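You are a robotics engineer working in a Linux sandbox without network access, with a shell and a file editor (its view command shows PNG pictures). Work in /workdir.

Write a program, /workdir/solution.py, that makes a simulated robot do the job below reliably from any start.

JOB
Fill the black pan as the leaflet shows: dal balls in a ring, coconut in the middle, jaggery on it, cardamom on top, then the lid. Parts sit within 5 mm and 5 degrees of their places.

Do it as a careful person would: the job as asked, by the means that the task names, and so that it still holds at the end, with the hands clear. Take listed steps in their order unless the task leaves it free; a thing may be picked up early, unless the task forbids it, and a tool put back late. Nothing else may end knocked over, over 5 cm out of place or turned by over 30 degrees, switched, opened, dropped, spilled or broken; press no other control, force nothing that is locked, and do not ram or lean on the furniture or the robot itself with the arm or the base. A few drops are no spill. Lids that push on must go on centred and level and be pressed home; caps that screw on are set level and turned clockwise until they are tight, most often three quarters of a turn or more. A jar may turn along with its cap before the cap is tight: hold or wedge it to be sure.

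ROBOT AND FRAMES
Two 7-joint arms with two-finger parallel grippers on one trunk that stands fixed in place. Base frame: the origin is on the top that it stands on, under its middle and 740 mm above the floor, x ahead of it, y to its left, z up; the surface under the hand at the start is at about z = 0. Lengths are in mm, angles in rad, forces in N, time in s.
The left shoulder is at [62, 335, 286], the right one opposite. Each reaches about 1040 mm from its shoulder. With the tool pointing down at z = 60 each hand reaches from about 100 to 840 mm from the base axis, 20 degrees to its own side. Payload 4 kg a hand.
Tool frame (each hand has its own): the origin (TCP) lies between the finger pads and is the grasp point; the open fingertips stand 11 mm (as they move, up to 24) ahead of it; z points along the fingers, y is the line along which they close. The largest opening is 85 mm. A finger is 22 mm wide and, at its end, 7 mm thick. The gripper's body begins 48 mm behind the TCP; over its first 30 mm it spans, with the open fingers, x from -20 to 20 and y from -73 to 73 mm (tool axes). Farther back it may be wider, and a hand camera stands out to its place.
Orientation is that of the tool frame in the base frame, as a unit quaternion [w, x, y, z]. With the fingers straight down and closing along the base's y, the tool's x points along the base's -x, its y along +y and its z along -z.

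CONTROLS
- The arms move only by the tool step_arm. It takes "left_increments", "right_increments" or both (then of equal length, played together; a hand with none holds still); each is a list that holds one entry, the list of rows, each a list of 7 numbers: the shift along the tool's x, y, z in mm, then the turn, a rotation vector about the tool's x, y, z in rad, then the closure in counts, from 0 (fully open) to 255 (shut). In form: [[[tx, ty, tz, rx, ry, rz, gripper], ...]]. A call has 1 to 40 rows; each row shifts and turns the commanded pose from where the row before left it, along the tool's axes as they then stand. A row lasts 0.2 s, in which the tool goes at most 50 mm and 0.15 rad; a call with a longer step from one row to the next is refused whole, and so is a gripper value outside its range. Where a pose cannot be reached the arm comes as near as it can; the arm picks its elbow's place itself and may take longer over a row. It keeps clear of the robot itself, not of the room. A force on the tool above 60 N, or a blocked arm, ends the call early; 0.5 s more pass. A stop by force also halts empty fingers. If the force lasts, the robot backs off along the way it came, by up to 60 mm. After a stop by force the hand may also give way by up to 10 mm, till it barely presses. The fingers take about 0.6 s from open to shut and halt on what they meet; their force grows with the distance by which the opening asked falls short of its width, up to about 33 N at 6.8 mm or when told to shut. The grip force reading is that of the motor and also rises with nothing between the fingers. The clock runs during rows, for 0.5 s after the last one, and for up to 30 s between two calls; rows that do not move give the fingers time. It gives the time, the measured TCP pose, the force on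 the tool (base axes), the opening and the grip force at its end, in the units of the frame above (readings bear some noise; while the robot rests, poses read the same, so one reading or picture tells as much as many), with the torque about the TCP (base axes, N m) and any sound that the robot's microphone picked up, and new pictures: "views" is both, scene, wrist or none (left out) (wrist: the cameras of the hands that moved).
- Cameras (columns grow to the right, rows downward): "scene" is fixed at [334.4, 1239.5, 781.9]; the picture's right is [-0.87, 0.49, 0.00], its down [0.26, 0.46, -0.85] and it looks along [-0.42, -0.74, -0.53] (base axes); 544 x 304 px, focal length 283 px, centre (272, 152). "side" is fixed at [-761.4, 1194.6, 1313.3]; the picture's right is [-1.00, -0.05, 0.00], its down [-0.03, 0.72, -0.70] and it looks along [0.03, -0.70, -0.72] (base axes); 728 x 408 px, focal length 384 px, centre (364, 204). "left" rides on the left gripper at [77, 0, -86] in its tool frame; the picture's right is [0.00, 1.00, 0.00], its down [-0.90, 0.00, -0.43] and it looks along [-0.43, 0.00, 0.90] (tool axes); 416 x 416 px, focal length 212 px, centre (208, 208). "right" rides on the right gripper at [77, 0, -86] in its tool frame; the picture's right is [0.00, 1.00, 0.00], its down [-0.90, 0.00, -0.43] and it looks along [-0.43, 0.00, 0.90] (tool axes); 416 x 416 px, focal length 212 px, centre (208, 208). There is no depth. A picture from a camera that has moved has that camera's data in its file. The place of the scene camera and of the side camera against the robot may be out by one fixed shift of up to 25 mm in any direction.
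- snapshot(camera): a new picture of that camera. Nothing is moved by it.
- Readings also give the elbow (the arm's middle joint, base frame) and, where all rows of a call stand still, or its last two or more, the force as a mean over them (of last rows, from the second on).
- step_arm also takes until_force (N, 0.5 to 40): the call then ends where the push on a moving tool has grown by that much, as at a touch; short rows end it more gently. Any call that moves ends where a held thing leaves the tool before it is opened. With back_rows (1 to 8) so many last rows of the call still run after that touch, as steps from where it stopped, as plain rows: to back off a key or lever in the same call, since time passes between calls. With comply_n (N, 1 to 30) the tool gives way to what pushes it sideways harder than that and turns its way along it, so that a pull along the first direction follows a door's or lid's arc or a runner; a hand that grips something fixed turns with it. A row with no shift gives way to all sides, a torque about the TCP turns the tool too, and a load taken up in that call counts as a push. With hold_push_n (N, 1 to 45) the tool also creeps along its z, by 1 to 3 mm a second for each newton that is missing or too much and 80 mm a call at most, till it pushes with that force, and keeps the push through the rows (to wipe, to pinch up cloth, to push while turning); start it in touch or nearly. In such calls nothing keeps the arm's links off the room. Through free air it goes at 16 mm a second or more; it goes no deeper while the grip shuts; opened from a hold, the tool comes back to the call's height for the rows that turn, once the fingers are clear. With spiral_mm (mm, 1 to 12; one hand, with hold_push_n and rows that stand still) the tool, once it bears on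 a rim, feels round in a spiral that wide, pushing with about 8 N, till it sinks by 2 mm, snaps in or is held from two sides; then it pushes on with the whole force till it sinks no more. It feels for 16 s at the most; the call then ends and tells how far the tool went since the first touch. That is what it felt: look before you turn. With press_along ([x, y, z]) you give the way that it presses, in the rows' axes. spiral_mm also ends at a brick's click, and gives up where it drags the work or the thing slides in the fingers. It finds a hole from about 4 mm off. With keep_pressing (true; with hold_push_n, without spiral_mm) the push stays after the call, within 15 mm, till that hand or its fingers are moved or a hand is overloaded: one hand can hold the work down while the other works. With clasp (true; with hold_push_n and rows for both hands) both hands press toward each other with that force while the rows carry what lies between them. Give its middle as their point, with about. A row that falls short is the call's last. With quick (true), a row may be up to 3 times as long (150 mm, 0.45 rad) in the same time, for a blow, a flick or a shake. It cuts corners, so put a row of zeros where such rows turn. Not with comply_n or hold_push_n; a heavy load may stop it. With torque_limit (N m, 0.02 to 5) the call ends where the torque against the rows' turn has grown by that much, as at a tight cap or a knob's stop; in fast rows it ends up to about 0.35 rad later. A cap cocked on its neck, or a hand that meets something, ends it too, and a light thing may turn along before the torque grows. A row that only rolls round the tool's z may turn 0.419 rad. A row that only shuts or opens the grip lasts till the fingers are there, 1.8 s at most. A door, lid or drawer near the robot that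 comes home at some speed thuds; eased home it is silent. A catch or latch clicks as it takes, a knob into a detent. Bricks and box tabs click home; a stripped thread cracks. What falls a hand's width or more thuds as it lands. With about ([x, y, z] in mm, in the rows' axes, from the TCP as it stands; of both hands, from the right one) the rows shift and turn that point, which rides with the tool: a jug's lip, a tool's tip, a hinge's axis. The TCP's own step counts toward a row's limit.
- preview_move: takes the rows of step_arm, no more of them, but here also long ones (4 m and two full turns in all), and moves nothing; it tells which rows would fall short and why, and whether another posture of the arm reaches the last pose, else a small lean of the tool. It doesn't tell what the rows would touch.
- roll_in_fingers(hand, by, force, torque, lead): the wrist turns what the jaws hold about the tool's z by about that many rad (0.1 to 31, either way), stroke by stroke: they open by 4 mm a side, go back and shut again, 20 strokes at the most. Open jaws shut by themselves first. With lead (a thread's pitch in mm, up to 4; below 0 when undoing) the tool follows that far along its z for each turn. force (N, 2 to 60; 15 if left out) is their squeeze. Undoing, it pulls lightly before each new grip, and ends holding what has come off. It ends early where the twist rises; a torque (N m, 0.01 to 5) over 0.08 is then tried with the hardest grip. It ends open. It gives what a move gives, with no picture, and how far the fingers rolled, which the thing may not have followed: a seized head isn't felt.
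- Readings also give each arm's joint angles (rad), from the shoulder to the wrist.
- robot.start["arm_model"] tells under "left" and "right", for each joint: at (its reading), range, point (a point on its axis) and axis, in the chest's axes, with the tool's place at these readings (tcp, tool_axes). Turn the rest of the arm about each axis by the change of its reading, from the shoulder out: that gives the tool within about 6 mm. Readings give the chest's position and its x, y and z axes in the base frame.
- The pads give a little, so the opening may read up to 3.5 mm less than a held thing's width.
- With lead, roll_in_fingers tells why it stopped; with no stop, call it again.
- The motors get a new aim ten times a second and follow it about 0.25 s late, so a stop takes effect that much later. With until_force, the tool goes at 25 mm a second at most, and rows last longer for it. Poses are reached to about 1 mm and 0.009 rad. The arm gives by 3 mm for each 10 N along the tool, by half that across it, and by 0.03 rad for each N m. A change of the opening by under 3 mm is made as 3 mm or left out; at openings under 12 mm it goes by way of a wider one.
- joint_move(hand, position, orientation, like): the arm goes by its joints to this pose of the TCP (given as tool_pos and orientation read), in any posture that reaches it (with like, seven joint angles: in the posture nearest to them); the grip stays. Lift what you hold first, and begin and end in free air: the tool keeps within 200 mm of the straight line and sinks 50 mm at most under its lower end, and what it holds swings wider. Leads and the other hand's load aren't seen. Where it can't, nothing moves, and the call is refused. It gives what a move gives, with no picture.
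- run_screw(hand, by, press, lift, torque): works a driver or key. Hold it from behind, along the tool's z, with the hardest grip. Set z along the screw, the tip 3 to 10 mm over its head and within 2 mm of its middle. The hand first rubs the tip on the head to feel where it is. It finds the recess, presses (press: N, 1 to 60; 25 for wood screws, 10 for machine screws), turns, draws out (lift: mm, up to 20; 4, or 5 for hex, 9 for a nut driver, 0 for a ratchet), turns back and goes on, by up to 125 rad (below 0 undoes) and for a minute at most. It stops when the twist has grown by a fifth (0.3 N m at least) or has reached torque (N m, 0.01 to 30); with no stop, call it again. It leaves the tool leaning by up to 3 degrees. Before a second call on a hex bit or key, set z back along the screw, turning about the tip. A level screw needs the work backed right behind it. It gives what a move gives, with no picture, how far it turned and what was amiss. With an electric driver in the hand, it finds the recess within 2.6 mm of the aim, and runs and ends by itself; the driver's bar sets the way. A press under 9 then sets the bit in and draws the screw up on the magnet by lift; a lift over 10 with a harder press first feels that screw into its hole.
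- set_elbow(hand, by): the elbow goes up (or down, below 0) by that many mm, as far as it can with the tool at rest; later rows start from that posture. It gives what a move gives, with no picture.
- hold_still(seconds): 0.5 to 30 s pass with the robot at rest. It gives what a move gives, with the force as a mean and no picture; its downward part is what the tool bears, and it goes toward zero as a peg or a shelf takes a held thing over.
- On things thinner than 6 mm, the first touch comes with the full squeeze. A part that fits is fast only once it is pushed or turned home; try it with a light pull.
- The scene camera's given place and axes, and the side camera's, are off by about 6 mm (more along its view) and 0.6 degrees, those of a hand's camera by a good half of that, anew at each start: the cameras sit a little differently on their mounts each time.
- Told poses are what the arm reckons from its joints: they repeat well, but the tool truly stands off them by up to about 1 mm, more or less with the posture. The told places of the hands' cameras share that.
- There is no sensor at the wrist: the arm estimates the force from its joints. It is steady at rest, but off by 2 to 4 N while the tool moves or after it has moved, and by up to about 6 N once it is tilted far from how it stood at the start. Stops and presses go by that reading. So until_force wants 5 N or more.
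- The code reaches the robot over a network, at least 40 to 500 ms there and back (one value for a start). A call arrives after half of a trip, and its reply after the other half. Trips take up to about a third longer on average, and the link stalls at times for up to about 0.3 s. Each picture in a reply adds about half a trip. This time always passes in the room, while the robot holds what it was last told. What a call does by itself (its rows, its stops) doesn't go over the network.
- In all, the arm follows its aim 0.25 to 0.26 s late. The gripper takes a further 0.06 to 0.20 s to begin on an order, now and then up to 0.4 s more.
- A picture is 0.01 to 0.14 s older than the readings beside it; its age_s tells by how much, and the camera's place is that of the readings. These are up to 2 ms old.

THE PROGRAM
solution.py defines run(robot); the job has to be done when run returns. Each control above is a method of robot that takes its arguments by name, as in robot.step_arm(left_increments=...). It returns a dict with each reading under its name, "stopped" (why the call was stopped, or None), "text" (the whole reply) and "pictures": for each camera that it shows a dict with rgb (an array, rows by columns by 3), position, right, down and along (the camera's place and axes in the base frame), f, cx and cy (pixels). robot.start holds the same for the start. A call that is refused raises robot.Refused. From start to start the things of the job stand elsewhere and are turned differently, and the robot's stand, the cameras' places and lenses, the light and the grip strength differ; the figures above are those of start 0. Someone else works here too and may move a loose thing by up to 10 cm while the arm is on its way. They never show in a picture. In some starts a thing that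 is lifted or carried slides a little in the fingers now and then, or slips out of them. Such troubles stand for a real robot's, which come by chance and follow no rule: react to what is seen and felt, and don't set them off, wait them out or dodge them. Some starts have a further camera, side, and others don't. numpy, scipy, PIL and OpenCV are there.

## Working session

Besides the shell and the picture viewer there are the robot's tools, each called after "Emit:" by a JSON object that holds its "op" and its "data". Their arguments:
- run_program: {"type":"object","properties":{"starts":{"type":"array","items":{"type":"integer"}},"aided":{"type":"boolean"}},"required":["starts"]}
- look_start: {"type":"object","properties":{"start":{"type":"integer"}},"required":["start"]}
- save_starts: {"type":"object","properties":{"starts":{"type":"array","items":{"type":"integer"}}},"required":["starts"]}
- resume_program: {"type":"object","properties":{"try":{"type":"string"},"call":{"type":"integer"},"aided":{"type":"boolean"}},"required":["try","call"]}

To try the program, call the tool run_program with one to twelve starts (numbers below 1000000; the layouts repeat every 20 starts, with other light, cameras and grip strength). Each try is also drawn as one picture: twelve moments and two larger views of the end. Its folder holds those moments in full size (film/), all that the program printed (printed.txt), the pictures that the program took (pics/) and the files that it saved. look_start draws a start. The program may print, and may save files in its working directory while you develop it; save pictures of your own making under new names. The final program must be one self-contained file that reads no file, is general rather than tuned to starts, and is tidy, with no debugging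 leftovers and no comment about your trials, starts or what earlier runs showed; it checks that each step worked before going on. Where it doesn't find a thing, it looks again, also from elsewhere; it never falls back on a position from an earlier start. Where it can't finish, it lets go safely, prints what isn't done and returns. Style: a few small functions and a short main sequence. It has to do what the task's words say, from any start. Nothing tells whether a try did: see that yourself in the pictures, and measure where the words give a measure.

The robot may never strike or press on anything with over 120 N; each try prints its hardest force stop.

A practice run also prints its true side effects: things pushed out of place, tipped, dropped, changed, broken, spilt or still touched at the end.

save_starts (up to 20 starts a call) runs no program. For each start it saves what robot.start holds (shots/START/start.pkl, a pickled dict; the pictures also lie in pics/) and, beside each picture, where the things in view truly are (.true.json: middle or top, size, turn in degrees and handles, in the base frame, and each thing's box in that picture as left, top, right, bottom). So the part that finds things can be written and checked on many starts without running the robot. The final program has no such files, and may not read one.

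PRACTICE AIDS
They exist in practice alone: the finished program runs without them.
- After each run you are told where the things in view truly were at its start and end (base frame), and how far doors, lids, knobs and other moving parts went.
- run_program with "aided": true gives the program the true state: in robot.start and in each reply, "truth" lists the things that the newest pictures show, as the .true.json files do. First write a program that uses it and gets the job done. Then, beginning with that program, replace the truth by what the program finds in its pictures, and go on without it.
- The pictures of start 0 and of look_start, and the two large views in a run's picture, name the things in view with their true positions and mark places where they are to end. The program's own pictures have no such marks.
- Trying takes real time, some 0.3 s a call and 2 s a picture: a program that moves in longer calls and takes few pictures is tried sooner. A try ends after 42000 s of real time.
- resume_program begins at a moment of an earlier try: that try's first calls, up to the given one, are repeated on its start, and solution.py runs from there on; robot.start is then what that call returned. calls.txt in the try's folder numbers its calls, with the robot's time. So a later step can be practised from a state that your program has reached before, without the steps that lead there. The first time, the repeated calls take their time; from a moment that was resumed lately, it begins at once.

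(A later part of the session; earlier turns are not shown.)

```bash
cd /workdir && ls dev runs | head -120 && cat dev/core.py
```

```text
dev:
a.py
b.py
c.py
cal.pkl
card.py
collect.py
core.py
core_038.py
data.py
ed.py
fp.pkl
gr.py
grips.py
keep_034.py
keep_035.py
keep_038.py
keep_041.py
leaf.py
leaf2.py
lib.py
lib2.py
lidpart.py
lidpart_038.py
mainpart.py
mk.sh
off.py
pod.sh
podpart.py
r13.pkl
resume.txt
see.py
sheet.py
show.py
story.py
sum.sh
t1.py
t10.py
t11.py
t12.py
t13.py
t14.py
t15.py
t16.py
t17.py
t18.py
t19.py
t2.py
t20.py
t21.py
t22.py
t3.py
t4.py
t5.py
t6.py
t7.py
t8.py
t9.py
t_lid.py
t_lid2.py
t_lid3.py
tail_e.py
tail_j.py
tail_k.py
tail_l.py
tail_m.py
tail_n.py
tail_o.py
tail_r.py
tail_v.py
tr.sh
trace.py

runs:
002_start0
003_start5
005_start0
006_start5
007_start2
008_start2
009_start2
010_start2
011_start14
012_start13
013_start1
013_start10
013_start16
013_start18
013_start20
013_start25
013_start27
013_start36
013_start4
013_start6
013_start8
013_start9
014_start36
015_start18
015_start25
015_start36
016_start1
016_start18
016_start27
016_start36
017_start18
018_start18
018_start27
019_start18
019_start38
020_start1
020_start18
020_start27
021_start13
021_start14
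022_start33
022_start34
023_start14
024_start33
024_start36
025_start36
"""Fill the black pan: six dal balls in a ring, coconut, jaggery, cardamom, then the lid.

Everything is found with the hand cameras, which are first calibrated on the pan's rim.
Lengths are in mm and angles in rad, in the base frame.
"""
from collections import Counter
from itertools import chain, islice, product
from types import SimpleNamespace

import cv2
import numpy as np
from scipy.optimize import least_squares
from scipy.spatial.transform import Rotation

rad, norm, PI = np.radians, np.linalg.norm, np.pi

# The leaflet's layout, about the pan's middle and from the direction of its handle.
RING_RADIUS, RING_TURN, POD_TURN = 69, rad(-15), rad(-45)
STEPS = ['ball'] * 6 + ['coconut', 'jaggery', 'cardamom', 'lid']

# Shapes are lists of (radius, height) rings.
PAN_RIM, PAN_FLOOR = [(114.7, 49.5)], 4.9
LID_RADIUS, LID_LYING, LID_SEATED, KNOB_GRIP = 120.5, 10.5, 53, 57.5  # the lid's place is the middle of its steel ring
TRAY_HALF, TRAY_FLOOR, TRAY_WALL, TRAY_STAND = np.array([120., 150.]), 4.2, 12.5, np.array([-74.5, -105])
POD_LENGTH, POD_WIDTH, POD_SEATED, POD_AHEAD, POD_RELEASE = 21, 9, 8.7, 20.5, 24.2
PARTS = {  # grip: the opening at which the pads press lightly; tips: their height over the part's base
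    'ball': SimpleNamespace(width=45, height=33, grip=43.5, tips=3.8, shape=[
        (22.5 * np.cos(a), 16 + 16.5 * np.sin(a)) for a in np.linspace(-1, 1.3, 9)]),
    'coconut': SimpleNamespace(width=54, height=20, grip=50, tips=2.8, shape=[(26.5, 1), (26.5, 17)]),
    'jaggery': SimpleNamespace(width=42, height=22, grip=39.8, tips=2.5, shape=[(20.3, 1), (16.3, 21)]),
}
LONGEST_REACH = 715  # from the shoulder, with the fingers down
NEAR, NEAR_ENOUGH = 3.2, 4.4  # measured miss allowed for a part just set down, and for one that was accepted


class Trouble(Exception):
    """A step cannot be finished."""


# ---------------------------------------------------------------- geometry

def rot(*vector):
    return Rotation.from_rotvec(vector).as_matrix()


def unit(angle):
    return np.stack([np.cos(angle), np.sin(angle)], -1)


def turned(xy, angle):
    return np.asarray(xy)[..., :2] @ rot(0, 0, angle)[:2, :2].T


def at(xy, z):
    xy = np.asarray(xy, float)[..., :2]
    return np.concatenate([xy, np.broadcast_to(z, xy.shape[:-1])[..., None]], -1)


def apart(a, b):
    return norm(np.asarray(a)[..., :2] - np.asarray(b)[..., :2], axis=-1)


def wrap(angle, middle=0., period=2 * PI):
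    return (angle - middle + period / 2) % period - period / 2 + middle


def ramp(value, zero, one):
    return np.clip((value - zero) / (one - zero), 0, 1)


def grid(xs, ys):
    return np.stack(np.meshgrid(xs, ys, indexing='ij'), -1)


DOWN = np.diag([-1., 1, -1])
ROUND = unit(np.linspace(0, 2 * PI, 72, endpoint=False))
TABLE = grid(np.arange(100, 620, 2.), np.arange(-640, 680, 2.))


def frame(yaw, tilt=(0, 0)):
    """Tool axes: fingers down, tilted, then turned about the vertical."""
    return rot(0, 0, yaw) @ rot(*tilt, 0) @ DOWN


def tilt_of(axes, yaw):
    return Rotation.from_matrix(rot(0, 0, -yaw) @ axes @ DOWN).as_rotvec()[:2]


def tip(opening):
    """How far the fingertips stand ahead of the TCP."""
    return 11 + (np.sqrt(57.15 ** 2 - (37.7 - (85 - opening) / 2) ** 2) - 43) * 13 / 14.1


# ---------------------------------------------------------------- the hands

class Hand:
    def __init__(self, robot, name):
        self.robot, self.name = robot, name
        self.side = 1 if name == 'left' else -1
        self.shoulder = np.array([60, 330 * self.side, 286.])
        self.home = np.array([430, 520 if name == 'left' else -440, 320.])
        self.opening, self.yaw, self.other = 85, 0, None
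        self.mount, self.floor_colour = np.zeros(6), np.full(3, 70.)
        self.read(robot.start)

    def read(self, reply):
        self.pos = np.array(reply[self.name + '_tool_pos'], float)
        self.axes = Rotation.from_quat(np.roll(reply[self.name + '_orientation'], -1)).as_matrix()
        m = self.axes @ DOWN
        self.yaw = wrap(np.arctan2(m[1, 0] - m[0, 1], m[0, 0] + m[1, 1]), self.yaw)
        self.tilt = tilt_of(self.axes, self.yaw)
        self.crooked = abs(reply[self.name + '_joint angles'][2])
        self.width = reply[self.name + '_grip_width']
        self.squeeze = reply[self.name + '_gripper_force']
        self.holding = self.squeeze > .25

    def bearing(self, pos):
        return np.arctan2(pos[1] - self.shoulder[1], pos[0] - self.shoulder[0])

    def twist(self, yaw, pos):
        """The last joint's angle, from one end of its range."""
        return self.side * (yaw - self.bearing(pos))

    def wound(self, yaw, pos, period=2 * PI):
        """The equivalent yaw that lies best within the last joint's range."""
        return wrap(yaw, self.bearing(pos) + self.side * (period / 2 + (rad(30) if period < 4 else 0)), period)

    def leaned(self, pos, axes):
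        """The axes, leaned outward as far as needed to keep the wrist off the shoulder."""
        hinge = at(unit(self.bearing(pos) + PI / 2), 0)
        for angle in np.arange(0, .6, .01):
            leaned = rot(*hinge * angle) @ axes
            if norm(pos - 309.5 * leaned[:, 2] - self.shoulder) >= 254:
                break
        return leaned

    def play(self, rows, **stops):
        closure = round(float(np.clip(255 * (1 - self.opening / 85.3), 0, 255)))
        rows = [[*map(float, row), closure] for row in rows]
        reply = self.robot.step_arm(**{self.name + '_increments': [rows]}, **stops)
        self.read(reply)
        return reply['stopped'] or ''

    def rows_to(self, pos, yaw, tilt, step):
        """Rows towards a pose; they stop short after some turning of the wrist, which swings the elbow."""
        start, end = np.r_[self.pos, self.yaw, self.tilt], np.r_[pos, yaw, tilt]
        count = int(max(norm((end - start)[:3]) / step, norm((end - start)[3:]) / .12)) + 1
        strain = norm(np.r_[self.twist(yaw, pos) - self.twist(self.yaw, self.pos), tilt - self.tilt])
        at_once = min(40, int(np.ceil(count * .55 / max(strain, .55))))
        here, axes = self.pos, self.axes
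        for pose in np.linspace(start, end, count + 1)[1:at_once + 1]:
            turn = Rotation.from_matrix(axes.T @ self.leaned(pose[:3], frame(pose[3], pose[4:]))).as_rotvec()
            turn *= .148 / max(norm(turn), .148)
            yield np.r_[axes.T @ (pose[:3] - here), turn]
            here, axes, self.yaw = pose[:3], axes @ rot(*turn), pose[3]

    def move(self, pos, yaw=None, tilt=(0, 0), step=40, **stops):
        """Go straight to a pose, keeping the elbow up; tell whether the hand got there."""
        yaw = self.yaw if yaw is None else yaw
        for _ in range(4 if stops else 14):
            if self.crooked > .35 and self.pos[2] > 80:
                self.read(self.robot.set_elbow(hand=self.name, by=200))
            before = self.pos, self.yaw
            stopped = self.play(self.rows_to(pos, yaw, tilt, step), **stops)
            if norm(self.pos - pos) < (1 if stopped else 2.5) and abs(self.yaw - yaw) < .1:
                return True
            if 'limit' in stopped or 'blocked' in stopped or norm(self.pos - before[0]) + 10 * abs(self.yaw - before[1]) < 1.5:
                break
        return False

    def shift(self, rise, step=20):
        return self.move(self.pos + [0, 0, rise], self.yaw, self.tilt, step)

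    def lower(self, pos, force=6):
        """Go down slowly until there or touching; tell how much height is left."""
        self.move(pos, self.yaw, self.tilt, 5, until_force=force)
        return self.pos[2] - pos[2]

    def travel(self, pos, yaw, tilt=(0, 0)):
        """Rise, turn, cross over and come down."""
        twist = self.twist(yaw, pos)
        swivel = (abs(twist - self.twist(self.yaw, self.pos)) > .7 or self.crooked > .5) and norm(self.tilt) < .6
        height = max(pos[2], min(self.pos[2], 160), 135 * swivel)
        if height > self.pos[2] + 10:
            self.shift(min(height - self.pos[2], 80), 40)
        if swivel:
            self.swivel(twist)
        arrived = self.move(at(pos, height), yaw, tilt)
        if arrived and height > pos[2] + 1:
            arrived = self.move(pos, yaw, tilt, 30)
        return arrived

    def swivel(self, twist):
        """Turn on the spot by the joints, into the posture with the elbow up: rows would swing the elbow out."""
        yaw = self.bearing(self.pos) + self.side * twist
        axes = self.leaned(self.pos, frame(yaw))
        wrist = self.pos - 309.5 * axes[:, 2] - self.shoulder
        reach = norm(wrist)
        upper = np.arccos(wrist[2] / reach) - np.arccos(min((421 ** 2 + reach ** 2 - 314 ** 2) / (842 * reach), 1))
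        elbow = np.arccos(min((reach ** 2 - 421 ** 2 - 314 ** 2) / (2 * 421 * 314), 1))
        like = [-self.side * self.bearing(self.pos), upper, 0, elbow, 0, PI - upper - elbow, PI - twist]
        try:
            reply = self.robot.joint_move(hand=self.name, position=self.pos.tolist(), like=list(map(float, like)),
                                          orientation=np.roll(Rotation.from_matrix(axes).as_quat(), 1).tolist())
        except self.robot.Refused:
            return
        self.yaw = yaw
        self.read(reply)

    def grip(self, opening):
        """Set the opening, and give the fingers time to settle."""
        self.opening = opening
        if self.play([np.zeros(6)] * 6):
            self.play([np.zeros(6)] * 6)

    def grips_with(self, squeeze):
        """Whether the grip has this force, and keeps most of it for a moment."""
        if self.squeeze < squeeze:
            return False
        self.play([np.zeros(6)] * 4)
        return self.squeeze > .8 * squeeze

    def loaded(self):
        """Whether something is held; the force reading flickers, so it is asked more than once."""
        for _ in range(2):
            if not self.holding:
                self.play([np.zeros(6)])
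        return self.holding

    def look(self):
        return View(self.robot.snapshot(camera=self.name)['pictures'][self.name], self)

    def look_at(self, xy, height, yaw, back=50):
        """A picture with the camera this far back from being right over a point."""
        self.travel(at(xy, height) + frame(yaw) @ [back - 77, 0, 0], yaw)
        return self.look()

    def park(self):
        if norm(self.pos - self.home) > 10:
            self.travel(self.home, self.bearing(self.home) + self.side * rad(70))


# ---------------------------------------------------------------- seeing

class View:
    """A hand camera's picture: its geometry, colour maps, and what the fingers hide."""

    def __init__(self, picture, hand):
        self.picture = picture
        self.middle = np.array([picture['cx'], picture['cy']]) - .5
        self.aim(hand.mount)
        self.rgb = cv2.GaussianBlur(picture['rgb'].astype(np.float32), (0, 0), .7)
        balanced = (self.rgb * hand.floor_colour[1] / hand.floor_colour).transpose(2, 0, 1)
        r, g, b = np.log(balanced + 4)
        red, yellow = r - g, g - b
        self.maps = {
            'light': g, 'dark': -(g + b) / 2, 'grey': ramp(r - b, .5, .2),
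            'warm': (balanced[0] - balanced[2]) / 60,
            'ball': ramp(yellow, .6, 1) * ramp(red, .6, .48) * ramp(red, .08, .2),
            'coconut': ramp(r - b, .5, .2) * ramp(g - np.log(hand.floor_colour[1] + 4), .3, .6),
            'steel': ramp(r - b, .6, .15) * ramp(g - np.log(hand.floor_colour[1] + 4), -.9, -.2),
            'jaggery': ramp(red, .3, .55),
            'pod': ramp(yellow / 4 - red, .04, .24) * ramp(red, .2, .1)}
        self.hidden = np.zeros(g.shape, np.uint8)
        self.hidden[278:] = 1
        for side in (-1, 1):
            finger = [(x, side * (hand.width / 2 + y), tip(hand.width) - z)
                      for x in (-12, 12) for y, z in ((-.5, 0), (8, 0), (-.5, 40), (22, 40))]
            pixels = self.project(hand.pos + finger @ hand.axes.T).astype(np.int32)
            cv2.fillConvexPoly(self.hidden, cv2.convexHull(pixels), 1)

    def aim(self, mount):
        axes = np.array([self.picture[key] for key in ('right', 'down', 'along')])
        self.pos, self.axes = self.picture['position'] + mount[:3] @ axes, rot(*mount[3:]) @ axes

    def project(self, points):
        seen = (points - self.pos) @ self.axes.T
        return seen[..., :2] / np.maximum(seen[..., 2:], 1) * self.picture['f'] + self.middle

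    def on_plane(self, pixels, z):
        rays = at((pixels - self.middle) / self.picture['f'], 1) @ self.axes
        return self.pos + rays * (z - self.pos[2]) / rays[..., 2:]

    def sample(self, name, points):
        """A map's values at a grid of points, NaN where they are not seen."""
        image = np.where(self.hidden, np.nan, self.maps[name]).astype(np.float32)
        return cv2.remap(image, self.project(points).astype(np.float32), None, cv2.INTER_LINEAR, borderValue=np.nan)


def filtered(plan, kernel):
    return cv2.filter2D(np.nan_to_num(plan).astype(np.float32), -1, kernel, borderType=cv2.BORDER_CONSTANT)


def offsets(reach):
    span = 2. * np.arange(-(reach // 2), reach // 2 + 1)
    return grid(span, span)


def band(plan, inner, outer):
    """Mean of a top view of the table between two radii round each point."""
    radius = norm(offsets(outer), axis=-1)
    kernel = 1. * (radius >= inner) * (radius <= outer)
    seen = filtered(np.isfinite(plan), kernel)
    return filtered(plan, kernel) / np.where(seen > .35 * kernel.sum(), seen, np.nan)


def ring_score(plan, radius):
    """How well edges of either sign run round each point at this radius."""
    slope = np.nan_to_num(np.gradient(plan, axis=0) + 1j * np.gradient(plan, axis=1))
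    field = slope ** 2 / (abs(slope) ** 2 + .015 ** 2)
    around = offsets(radius + 4) @ [1, 1j]
    kernel = ramp(abs(abs(around) - radius), 3, 0)
    kernel = kernel / kernel.sum() * np.exp(2j * np.angle(around))
< truncated lines 435-662 >
..."Where the base of this step's part belongs."""
    if step < 6:
        return at(table.pan + RING_RADIUS * unit(table.handle + RING_TURN + step * PI / 3), PAN_FLOOR)
    return at(table.pan, PAN_FLOOR + sum(PARTS[kind].height for kind in STEPS[6:step]))


def obstacles(table, besides):
    """Points on the tops of all that the hand must miss, leaving out the part at `besides`."""
    line = np.linspace(-1, 1, 120)[:, None]
    frame_line = np.concatenate([side + line * side[::-1] for side in unit(np.arange(4) * PI / 2)])
    points = [at(from_tray(table, frame_line * (TRAY_HALF - inset)), TRAY_WALL) for inset in (0, 4.5)]
    points.append(at(from_tray(table, TRAY_STAND + 14.5 * ROUND), 17))
    points += [at(from_tray(table, line * [150, 0] - [0, TRAY_HALF[1] + gap]), z) for gap, z in ((37, 80), (65, 115))]
    points += [at(table.pan + radius * ROUND, z) for radius, z in ((100, 8), (107, 28), (114, 50), (118, 50))]
    points.append(at(table.pan + unit(table.handle) * (195 + 75 * line), 55))
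    for kind, pos in table.loose + table.in_pan:
        if apart(pos, besides) > 12:
            points += [pos + at(ROUND * radius, z + 3) for radius, z in PARTS[kind].shape[::2]]
    if table.pod and apart(table.pod.pos, besides) > 12:
        points.append(table.pod.pos + at(ROUND * POD_LENGTH / 2, POD_WIDTH))
    return np.concatenate(points)


def room(points, tips, axes, opening):
    """The least gap between the hand, with its fingertips at `tips`, and the points."""
    x, y, z = ((points - tips) @ axes).T
    depth = np.interp(-z, [35, 36, 84, 85], [11, 19.5, 19.5, 38])
    span = np.minimum(opening / 2 + np.interp(-z, [0, 12, 37, 50, 88], [7, 8, 20, 31, 50]), 73)
    camera = np.max([abs(x - 77) - 25, abs(y) - 25, z + 80], 0)
    return min(np.max([abs(x) - depth, abs(y) - span, z], 0).min(), camera.min())


def best_yaw(hand, table, tips, opening, besides, tilt=None, extra=lambda yaw: 0):
    """The yaw that leaves the fingers room, keeps them level and turns the wrist least."""
    points = obstacles(table, besides)

    def cost(yaw):
        axes = hand.leaned(tips + [0, 0, 20], frame(yaw)) if tilt is None else frame(yaw, tilt)
        gap = min(room(points, tips, axes, opening), 8)
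        return 20 * abs(axes[2, 1]) + abs(hand.twist(yaw, tips) - rad(70)) - gap + extra(yaw)
    return min(hand.bearing(tips) + hand.side * rad(np.arange(25, 336, 10)), key=cost)


# ---------------------------------------------------------------- looking about

def locate_pan(hand, table):
    for xy in (table.pan, (400, -120), (400, 200), (300, 50)):
        fit = find_pan(hand.look_at(xy, 280, hand.wound(rad(-45), xy, PI)))
        if fit:
            table.pan = fit.pos[:2]
            return
    raise Trouble('the pan was not found')


def solve_mount(views, rims, pan):
    """The camera's offset on its mount that makes all views agree on the rim; and their misfit."""
    radius, height = PAN_RIM[0]

    def misfit(x):
        for view in views:
            view.aim(x[:6])
        gaps = [apart(view.on_plane(rim, height), x[6:8]) - x[8] for view, rim in zip(views, rims)]
        return np.concatenate(gaps + [x[:3] / 3, x[3:6] / .006, [(x[8] - radius) / .7]])
    best = least_squares(misfit, np.r_[np.zeros(6), pan, radius], loss='soft_l1', f_scale=.5, x_scale='jac')
    return best.x[:6], np.percentile(abs(misfit(best.x)), 90)


def calibrate(hand, table):
    """Find the camera's true place from four views of the rim, and its colour cast from the pan's floor."""
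    for _ in range(4):
        locate_pan(hand, table)
        views = [hand.look_at(table.pan, height, hand.bearing(table.pan) + hand.side * rad(turn), back)
                 for turn, height, back in ((270, 200, 50), (200, 110, 40), (110, 200, 50), (35, 110, 40))]
        fits = [find_pan(view) for view in views]
        if not all(fits):
            continue
        mount, misfit = solve_mount(views, [view.project(fit.points) for view, fit in zip(views, fits)], table.pan)
        if misfit < 1.2 and norm(mount[:3]) < 20:
            floor = views[0].project(at(table.pan + offsets(50), PAN_FLOOR)).astype(int)
            hand.mount, hand.floor_colour = mount, views[0].rgb[floor[..., 1], floor[..., 0]].mean((0, 1))
            return
    raise Trouble(f'the {hand.name} camera could not be calibrated')


def inspect_pan(hand, table):
    """Look into the pan from above and measure where it and its handle are."""
    for attempt in range(5):
        view = hand.look_at(table.pan, 190, hand.wound(table.handle - rad(80), table.pan, PI))
        fit = find_pan(view)
        if not fit:
            locate_pan(hand, table)
            continue
        moved, table.pan = apart(fit.pos, table.pan), fit.pos[:2]
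        handle = find_handle(view, table.pan)
        table.handle = table.handle + rad(70) if handle is None else handle
        if handle is not None and moved < 25:
            return view
    raise Trouble('the pan and its handle were not seen clearly')


def survey_pan(hand, table):
    """Note what stands upright in the pan and what lies there toppled."""
    view = inspect_pan(hand, table)
    table.in_pan = [(kind, pos) for kind in PARTS for pos in find_parts(view, kind, table)
                    if 20 * (kind != 'ball') <= apart(pos, table.pan) < 110]
    for step, name, reaches in ((6, 'light', (14, 7, 3)), (7, 'jaggery', (14, 7, 4))):
        kind, place = STEPS[step], place_of(table, step)
        fit = fit_round(view, name, place, PARTS[kind].shape[step == 6:], reaches)
        if fit.quality > .45 and abs(fit.grown) < 3.5 and apart(fit.pos, place) < 20:
            table.in_pan.append((kind, fit_part(view, kind, fit.pos).pos if step == 7 else fit.pos))
    missing = [kind for kind in PARTS if sum(k == kind for k, _ in table.in_pan) < min(table.taken[kind], STEPS.count(kind))]
    strays = [(kind, find_stray(view, kind, table, apart(TABLE, table.pan) < 106)) for kind in missing]
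    table.strays = [(kind, xy) for kind, xy in strays if xy is not None]
    table.pod = find_pod(view, table)


def miss(table, step):
    """How far this step's part is from its place."""
    return min([apart(pos, place_of(table, step)) for kind, pos in table.in_pan if kind == STEPS[step]], default=np.inf)


def tray_views(hand, table):
    """Views of the tray and the table round it, each from another place."""
    for shift, height, turn in (((10, 0), 240, 45), ((0, -50), 200, 100), ((0, 70), 240, 200), ((-90, 60), 280, 290)):
        xy = table.tray.pos + shift
        view = hand.look_at(xy, height, hand.bearing(xy) + hand.side * rad(turn), 70)
        table.tray = find_tray(view) or table.tray
        table.loose = [(kind, pos) for kind in PARTS for pos in find_parts(view, kind, table)
                       if apart(pos, table.pan) > 120]
        table.pod = find_pod(view, table)
        yield view


def locate_tray(hand, table):
    for shift in ((0, -300), (0, -420), (60, -200), (-80, -300)):
        xy = table.pan + shift
        table.tray = find_tray(hand.look_at(xy, 280, hand.bearing(xy) + hand.side * rad(45), 70))
        if table.tray:
            return
    raise Trouble('the tray was not found')


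# ---------------------------------------------------------------- the round parts

def grasp(hand, pos, widths, squeeze=2.):
    """Go down round a thing, close to one width after another until it is felt, and lift it.

    The food is soft and the jaws may drive right to the width asked, so the widths creep up on it.
    Small changes of the opening are not obeyed, so each one is reached from a wider one.
    """
    opening = hand.opening
    if hand.lower(pos) < 2.5:
        for width in widths:
            hand.grip(width)
            if hand.grips_with(squeeze) or width == widths[-1]:
                break
            hand.grip(min(width + 10, opening))
    hand.move(at(hand.pos, max(pos[2] + 40, 92)), hand.yaw, hand.tilt, 20)
    if hand.opening < opening and hand.loaded():
        return True
    hand.grip(opening)
    return False


def pick(hand, table, kind, base, slips=0):
    """Look closely and take an upright part gently, after slips more firmly and another way; tell whether it came."""
    part = PARTS[kind]
    hand.opening = part.width + (9 if apart(base, table.pan) < 120 else 14)
    yaw = best_yaw(hand, table, base + [0, 0, part.tips], hand.opening, base,
                   extra=lambda yaw: min(slips, 2) * np.cos(2 * (yaw + slips)))
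    axes = hand.leaned(base + [0, 0, 25], frame(yaw))
    to_tcp = [0, 0, part.tips + 11 * abs(axes[2, 0]) / 2] - axes[:, 2] * tip(part.grip)
    if not hand.travel(base + to_tcp + [0, 0, 58], yaw, tilt_of(axes, yaw)):
        return False
    fit = fit_part(hand.look(), kind, base)
    if fit.quality < .3 or apart(fit.pos, base) > 8:
        return False
    hand.move(fit.pos + to_tcp + [0, 0, 50], yaw, hand.tilt)
    return grasp(hand, fit.pos + to_tcp, part.grip - np.arange(0, 4, 1 / 3), min(1.3 + .4 * slips, 2.5))


def free_spot(table):
    """A place on the tray that both hands reach, as clear of parts as can be."""
    spots = from_tray(table, np.array([(40, 108), (-10, 108), (40, 55), (-10, 55), (85, 108), (20, 0)]))
    return max(spots, key=lambda xy: min([apart(xy, pos) for _, pos in table.loose] + [70]))


def set_aside(hand, table, height, yaw=None):
    """Lay what is held on the tray, letting go with the TCP at this height over its floor."""
    spot = free_spot(table)
    hand.travel(at(spot, 110), hand.bearing(spot) + hand.side * rad(120) if yaw is None else hand.wound(yaw, spot))
    hand.lower(at(spot, TRAY_FLOOR + height))
    hand.grip(hand.width + 8)
    hand.shift(70)
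    return at(spot, TRAY_FLOOR)


def tip_over(left, table, middle, height, pitch):
    """Pitch what is held, camera side up, and let it go on the tray; `middle` is in the tool's axes.

    The hand points away from its shoulder for this, so that the elbow stays up.
    """
    spot = from_tray(table, (40, -85))
    yaw = left.bearing(spot) + PI
    target = at(spot, TRAY_FLOOR + height) - frame(yaw, (0, pitch)) @ middle
    above = at(free_spot(table), 135)
    left.travel(above, yaw)
    if left.move(at(target, 110), yaw, (0, pitch)):
        left.lower(target)
    left.grip(left.width + 9)
    left.shift(80)
    left.move(above, yaw)


def set_upright(right, table, kind, xy, least_tilt=0):
    """Study a part from three sides; if it is tilted this much, move it to the tray and stand it up."""
    part, floor, left = PARTS[kind], floor_at(table, xy), right.other
    views = [right.look_at(xy, 140, right.bearing(xy) - rad(turn), 90) for turn in (50, 170, 290)]
    lying = fit_toppled(views, kind, xy, floor)
    if lying is None or lying.tilt < least_tilt:
        return False
    hand = left if lying.tilt > rad(40) and apart(xy, left.shoulder) < LONGEST_REACH else right
    hand.other.park()
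    tips = at(lying.pos, max(lying.pos[2] - 10, floor + part.tips))
    hand.opening = part.width + 10
    yaw = best_yaw(hand, table, tips, hand.opening, tips,
                   extra=lambda yaw: 25 * np.sin(lying.tilt) * abs(wrap(yaw - lying.towards - PI)))
    hand.travel(at(tips, 110), yaw)
    if grasp(hand, tips + [0, 0, tip(part.grip)], np.arange(part.width, part.grip - 6, -.5)):
        ahead = tip(part.grip) - (lying.pos[2] - tips[2])
        if hand is left:
            tip_over(left, table, [0, 0, ahead], part.width / 2 + 2, min(lying.tilt, rad(64)))
        else:
            set_aside(right, table, ahead + part.width / 2)
    left.park()
    return True


def choose_part(hand, table, step):
    """The part for this step: one that stands astray in the pan, else one from the tray."""
    kind, place = STEPS[step], place_of(table, step)
    taken = np.array([place_of(table, other) for other in range(6) if other != step])
    astray = [pos for k, pos in table.in_pan if k == kind and apart(taken, pos).min() > 15]
    if astray:
        return min(astray, key=lambda pos: apart(pos, place))
    for view in tray_views(hand, table):
        found = [pos for k, pos in table.loose if k == kind]
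        if found:
            return max(found, key=lambda pos: pos[1]) if kind == 'ball' else found[0]
        off_tray = (abs(on_tray(table, TABLE)) > TRAY_HALF + 10).any(-1)
        region = within_work(table) & (TABLE[..., 1] < table.pan[1]) & (off_tray | (kind != 'coconut'))
        xy = find_stray(view, kind, table, region)
        if xy is not None:
            set_upright(hand, table, kind, xy)
            break
    return None


def pan_stands_still(hand, table):
    """Look past what is held; if the pan has been moved, note its new place."""
    fit = find_pan(hand.look())
    if not fit or apart(fit.pos, table.pan) < 4:
        return True
    table.in_pan = [(kind, pos + at(fit.pos[:2] - table.pan, 0)) for kind, pos in table.in_pan]
    table.pan = fit.pos[:2]
    return False


def put(hand, table, step, source):
    """Carry the held part low to its place and set it down."""
    part, tilt, lean = PARTS[STEPS[step]], hand.tilt, abs(hand.axes[2, 0])
    for _ in range(3):
        tips = place_of(table, step) + [0, 0, part.tips + 11 * lean / 2 + .6]
        yaw = best_yaw(hand, table, tips, part.width + 6, source, tilt)
        target = tips - frame(yaw, tilt)[:, 2] * tip(part.grip)
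        hand.travel(at(target, max(hand.pos[2], target[2] + 40)), yaw, tilt)
        if pan_stands_still(hand, table):
            break
    if hand.loaded() and hand.lower(target) > 12:
        hand.move(at(hand.pos, 115), hand.yaw, hand.tilt, 20)
        return set_aside(hand, table, tip(part.grip) + part.tips + 2)
    hand.grip(part.width + 6)
    hand.move(at(hand.pos, 115), hand.yaw, hand.tilt, 20)


def fill(hand, table):
    """Put in balls, coconut and jaggery, checking all of them after each one."""
    tries, slips, step, stuck = [0] * 8, [0] * 8, None, False
    while True:
        survey_pan(hand, table)
        step = next((other for other in range(8)
                     if miss(table, other) > (NEAR if other == step and tries[step] < 3 else NEAR_ENOUGH)), None)
        if step is None:
            return
        table.step, kind = step, STEPS[step]
        tries[step] += 1
        if tries[step] > 14:
            raise Trouble(f'the {kind} could not be brought to its place')
        if table.strays and tries[step] % 3 and set_upright(hand, table, *table.strays[0]):
            continue
        base = choose_part(hand, table, step)
        if base is None:
            continue
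        fallen = kind == 'jaggery' and tries[step] > 1 and base[2] < 10
        if (stuck or fallen) and set_upright(hand, table, kind, base[:2], 0 if stuck else rad(15)):
            stuck = False
        elif pick(hand, table, kind, base, slips[step]):
            table.taken[kind], stuck = table.taken[kind] + 1, False
            put(hand, table, step, base)
        else:
            slips[step], stuck = slips[step] + 1, slips[step] > 0
```

```bash
cd /workdir && sed -n 296,530p dev/core.py
```

```text
    return grid(span, span)


def band(plan, inner, outer):
    """Mean of a top view of the table between two radii round each point."""
    radius = norm(offsets(outer), axis=-1)
    kernel = 1. * (radius >= inner) * (radius <= outer)
    seen = filtered(np.isfinite(plan), kernel)
    return filtered(plan, kernel) / np.where(seen > .35 * kernel.sum(), seen, np.nan)


def ring_score(plan, radius):
    """How well edges of either sign run round each point at this radius."""
    slope = np.nan_to_num(np.gradient(plan, axis=0) + 1j * np.gradient(plan, axis=1))
    field = slope ** 2 / (abs(slope) ** 2 + .015 ** 2)
    around = offsets(radius + 4) @ [1, 1j]
    kernel = ramp(abs(abs(around) - radius), 3, 0)
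    kernel = kernel / kernel.sum() * np.exp(2j * np.angle(around))
    return filtered(field.real, kernel.real) + filtered(field.imag, kernel.imag)


def peaks(score, least, spacing):
    score = np.nan_to_num(score)
    while score.max() > least:
        xy = TABLE[np.unravel_index(score.argmax(), score.shape)]
        yield xy
        score[apart(TABLE, xy) < spacing] = 0


def edges(view, name, points, normals, reach, either=False):
    """Offset along each normal to a map's steepest fall, and the height of that fall."""
    steps = np.linspace(-reach, reach, 41)
    profile = view.sample(name, points[:, None] + at(normals, 0)[:, None] * steps[:, None])
    span = max(1, round(14 / reach))
    fall = profile[:, :-2 * span] - profile[:, 2 * span:]
    whole = np.isfinite(fall).all(1)
    fall = np.nan_to_num(abs(fall) if either else fall)
    best = fall.max(1, keepdims=True)
    close = abs(np.arange(fall.shape[1]) - fall.argmax(1)[:, None]) <= 2 * span
    weight = np.maximum(fall - .7 * best, 0) * close + 1e-9
    return weight @ steps[span:-span] / weight.sum(1), best[:, 0] * whole


def robust_solve(rows, values, weight):
    share = weight
    for _ in range(8):
        change = np.linalg.solve(rows.T * share @ rows + 1e-3 * np.eye(rows.shape[1]), rows.T * share @ values)
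        share = weight / (1 + (values - rows @ change) ** 2)
    return change, share


def fit_round(view, name, base, shape, reaches=(9, 6, 4), least=.1, either=False):
    """Fit the outline of an upright round thing, starting from where its base is thought to be."""
    base, grown = np.array(base, float), 0
    radii, heights = np.array(shape, float).T
    for reach in reaches:
        outermost = (((ROUND @ (base - view.pos)[:2])[:, None] + radii) / (view.pos[2] - base[2] - heights)).argmax(1)
        points = base + at(ROUND * (radii[outermost, None] + grown), heights[outermost])
        offset, strength = edges(view, name, points, ROUND, reach, either)
        change, share = robust_solve(np.r_[at(ROUND, 1), [[0, 0, 1]]], np.r_[offset, -grown], np.r_[strength > least, 3.])
        base[:2] += change[:2]
        grown += change[2]
    found = points + at(ROUND * offset[:, None], 0)
    return SimpleNamespace(pos=base, grown=grown, quality=share[:-1].mean(), points=found[share[:-1] > .3])


def find_pan(view):
    plan = view.sample('dark', at(TABLE, PAN_RIM[0][1]))
    for xy in peaks(band(plan, 98, 108) - band(plan, 118, 128), .4, 100):
        fit = fit_round(view, 'dark', at(xy, 0), PAN_RIM)
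        if fit.quality > .25:
            return fit


def find_handle(view, pan):
    """Direction of the pan's handle: a dark bar with lighter table on both sides."""
    angles, radii = rad(np.arange(360.)), np.arange(155, 250, 6.)[:, None]
    beside = [view.sample('dark', at(pan[:2] + unit(angles) * radii[..., None] + unit(angles + PI / 2) * side, 42))
              for side in (-5, 5, -19, 19)]
    score = np.nansum(np.minimum(*beside[:2]) - np.maximum(*beside[2:]), 0) / len(radii)
    angle = angles[score.argmax()]
    (left, sharp_left), (right, sharp_right) = (
        edges(view, 'dark', at(pan[:2] + unit(angle) * radii + normal * 12, 42), normal + 0 * radii, 7)
        for normal in (unit(angle + PI / 2), unit(angle - PI / 2)))
    good = np.minimum(sharp_left, sharp_right) > .1
    if score.max() > .45 and good.sum() > 5:
        return angle + np.median(((left - right) / 2 / radii[:, 0])[good])


def find_tray(view):
    plan, scores = view.sample('grey', at(TABLE, 12)) - .5, {}
    for yaw in rad(np.arange(-18, 19, 6)):
        outside = (abs(turned(offsets(200), -yaw)) - TRAY_HALF).max(-1)
        inner, outer = 1. * (abs(outside + 13) < 9), 1. * (abs(outside - 12) < 8)
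        scores[yaw] = filtered(plan, (inner - outer) / inner.sum())
    yaw = max(scores, key=lambda key: scores[key].max())
    xy = next(peaks(scores[yaw], .45, 100), None)
    if xy is None:
        return None
    sides = np.repeat(unit(np.arange(4) * PI / 2), 15, 0)
    border = (sides + np.tile(np.linspace(-.8, .8, 15), 4)[:, None] * sides[:, ::-1]) * TRAY_HALF
    for reach in (14, 7, 5):
        normals, points = turned(sides, yaw), turned(border, yaw)
        offset, strength = edges(view, 'grey', at(xy + points, 12), normals, reach)
        lever = (turned(points, PI / 2) * normals).sum(1) / 100
        change, share = robust_solve(np.c_[normals, lever, np.ones(60)], offset, 1. * (strength > .08))
        xy, yaw = xy + change[:2], yaw + change[2] / 100
    return SimpleNamespace(pos=xy, yaw=yaw) if share.mean() > .35 else None


def fit_part(view, kind, base):
    if kind == 'coconut':
        return fit_round(view, 'light', base, PARTS[kind].shape[1:], (4, 3, 2.5), .03, either=True)
    rough = fit_round(view, kind, base, PARTS[kind].shape, (7, 5))
    fine = fit_round(view, 'warm', rough.pos, PARTS[kind].shape, (3.5, 3.5), .04)
    return fine if rough.quality > .3 and fine.quality > .4 else rough


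def find_parts(view, kind, table):
    """Where parts of a kind stand, the clearest first."""
    points = at(TABLE, TRAY_FLOOR + 17)
    if kind == 'coconut':
        score = ring_score(view.sample('light', points), 26) * band(view.sample('grey', points), 0, 22)
    else:
        plan = view.sample(kind, points)
        score = band(plan, 0, 16) - band(plan, 28, 34)
    fits = [fit_part(view, kind, at(xy, floor_at(table, xy))) for xy in peaks(score * within_work(table), .45, 35)]
    least = .6 if kind == 'coconut' else .4
    return [fit.pos for fit in sorted(fits, key=lambda fit: -fit.quality) if fit.quality > least and abs(fit.grown) < 4]


def find_stray(view, kind, table, region):
    """A patch of a part's colour that no upright part accounts for."""
    score = band(view.sample(kind, at(TABLE, 25)), 0, 8) * region
    for other, pos in table.loose + table.in_pan:
        score[apart(TABLE, pos) < 36 * (other == kind)] = 0
    return next(peaks(score, .8, 40), None)


def fit_toppled(views, kind, xy, floor):
    """Middle and upward axis of a part that lies anyhow, from its outlines in several views."""
    part, outlines = PARTS[kind], []
    cloud = np.concatenate([at(ROUND * radius, z - part.height / 2) for radius, z in part.shape])
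    for view in views:
        mask = cv2.morphologyEx(((view.maps[kind] > .5) > view.hidden).astype(np.uint8), cv2.MORPH_OPEN, np.ones((7, 7)))
        count, labels, _, middles = cv2.connectedComponentsWithStats(mask)
        if count > 1:
            nearest = 1 + apart(middles[1:], view.project(at(xy, 25))).argmin()
            outlines.append((view, (np.argwhere(labels == nearest)[:, ::-1] @ ROUND.T).max(0)))
    if len(outlines) < 2:
        return None

    def misfit(x):
        points = x[:3] + cloud @ rot(*x[3:], 0).T
        gaps = [(view.project(points) @ ROUND.T).max(0) - outline for view, outline in outlines]
        return np.concatenate(gaps + [np.full(8, points[:, 2].min() - floor - 1)])
    best = min((least_squares(misfit, np.r_[xy, 25, tilt * direction], loss='soft_l1', x_scale=[1, 1, 1, .05, .05], max_nfev=25)
                for tilt in (.4, 1.5, 2.8) for direction in ROUND[::18]), key=lambda fit: fit.cost)
    axis = rot(*best.x[3:], 0)[:, 2]
    if kind != 'jaggery':
        axis = axis * np.sign(axis[2])
    if apart(best.x, xy) < 30 and np.median(abs(best.fun)) < 2.5:
        return SimpleNamespace(pos=best.x[:3], tilt=np.arccos(axis[2]), towards=np.arctan2(axis[1], axis[0]))


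def fit_pod(view, xy, floor):
    """The cardamom's middle and the direction of its long axis, from its green patch."""
    around = grid(*[np.arange(-22, 22.1, .4)] * 2)
    green = np.nan_to_num(view.sample('pod', at(xy[:2] + around, floor + 4)))
    count, labels, stats, _ = cv2.connectedComponentsWithStats((green > .3).astype(np.uint8))
    if count < 2:
        return None
    weight = green * (labels == 1 + stats[1:, cv2.CC_STAT_AREA].argmax())
    middle = (around * weight[..., None]).sum((0, 1)) / weight.sum()
    moment = (((around - middle) @ [1, 1j]) ** 2 * weight).sum()
    if 35 < weight.sum() * .4 ** 2 < 260:
        return SimpleNamespace(pos=at(xy[:2] + middle, floor), axis=np.angle(moment) / 2)


def find_pod(view, table):
    plan = view.sample('pod', at(TABLE, TRAY_FLOOR + 4))
    for xy in peaks((band(plan, 0, 4) - band(plan, 14, 20)) * within_work(table), .3, 30):
        pod = fit_pod(view, xy, floor_at(table, xy))
        if pod:
            return pod


def fit_lid(views, pos, tilt=(0, 0), reaches=(9, 5, 4), tilt_slack=.08):
    """Fit the middle and the tilt of the lid to the outer edge of its steel ring; a slight tilt counts as none."""
    start = pose = np.r_[pos, tilt]

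    def ring(radius=LID_RADIUS):
        return pose[:3] + at(ROUND * radius, 0) @ rot(*pose[3:], 0).T

    def misfit(x):
        normal = rot(*x[3:], 0)[:, 2]
        points = [eye + rays * ((x[:3] - eye) @ normal / (rays @ normal))[:, None] for eye, rays in seen]
        return np.r_[norm(np.concatenate(points) - x[:3], axis=1) - LID_RADIUS, (x - start)[2:] / [8, tilt_slack, tilt_slack]]
    limits = np.r_[np.full(3, np.inf), 6 * tilt_slack, 6 * tilt_slack]
    for reach in reaches:
        seen = []
        for view in views:
            offset, strength = edges(view, 'steel', ring(), ROUND, reach)
            seen.append((view.pos, (ring() + at(ROUND * offset[:, None], 0) - view.pos)[strength > .2]))
        pose = least_squares(misfit, pose, bounds=(-limits, limits), loss='cauchy', f_scale=reach / 5, x_scale='jac').x
    if norm(pose[3:]) < rad(4.5) and tilt_slack > 1e-4:
        return fit_lid(views, pose[:3], reaches=reaches[-1:], tilt_slack=1e-4)
    steel = np.array([view.sample('steel', ring(112)[None]) for view in views])
    quality = (abs(misfit(pose)[:-3]) < 1.5).sum() / len(ROUND) / len(views) * ((steel > .5).sum() > 2 * (steel < .5).sum())
    return SimpleNamespace(pos=pose[:3], tilt=pose[3:].round(2), quality=quality)


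def find_lid(views):
    """The lid, whether it lies on the table, leans on the pan or covers it."""
    fits = []
    for z in (LID_LYING, 32, LID_SEATED):
        plans = [view.sample('steel', at(TABLE, z)) for view in views]
        score = sum(band(plan, 108, 119) - band(plan, 124, 132) / 2 - band(plan, 94, 102) / 2 for plan in plans) / len(views)
        fits += [fit_lid(views, at(xy, z), reaches=(18, 10, 5, 4)) for xy in islice(peaks(score, .12, 25), 2)]
    return max((fit for fit in fits if fit.quality > .4), key=lambda fit: fit.quality, default=None)


# ---------------------------------------------------------------- what is known of the table

def on_tray(table, xy):
    return turned(np.asarray(xy)[..., :2] - table.tray.pos, -table.tray.yaw)


def from_tray(table, xy):
    return table.tray.pos + turned(xy, table.tray.yaw)


def within_work(table):
    """Where parts are looked for: not on the leaflet behind the work, nor in what stands beside the tray."""
    x, y = np.moveaxis(on_tray(table, TABLE), -1, 0)
```

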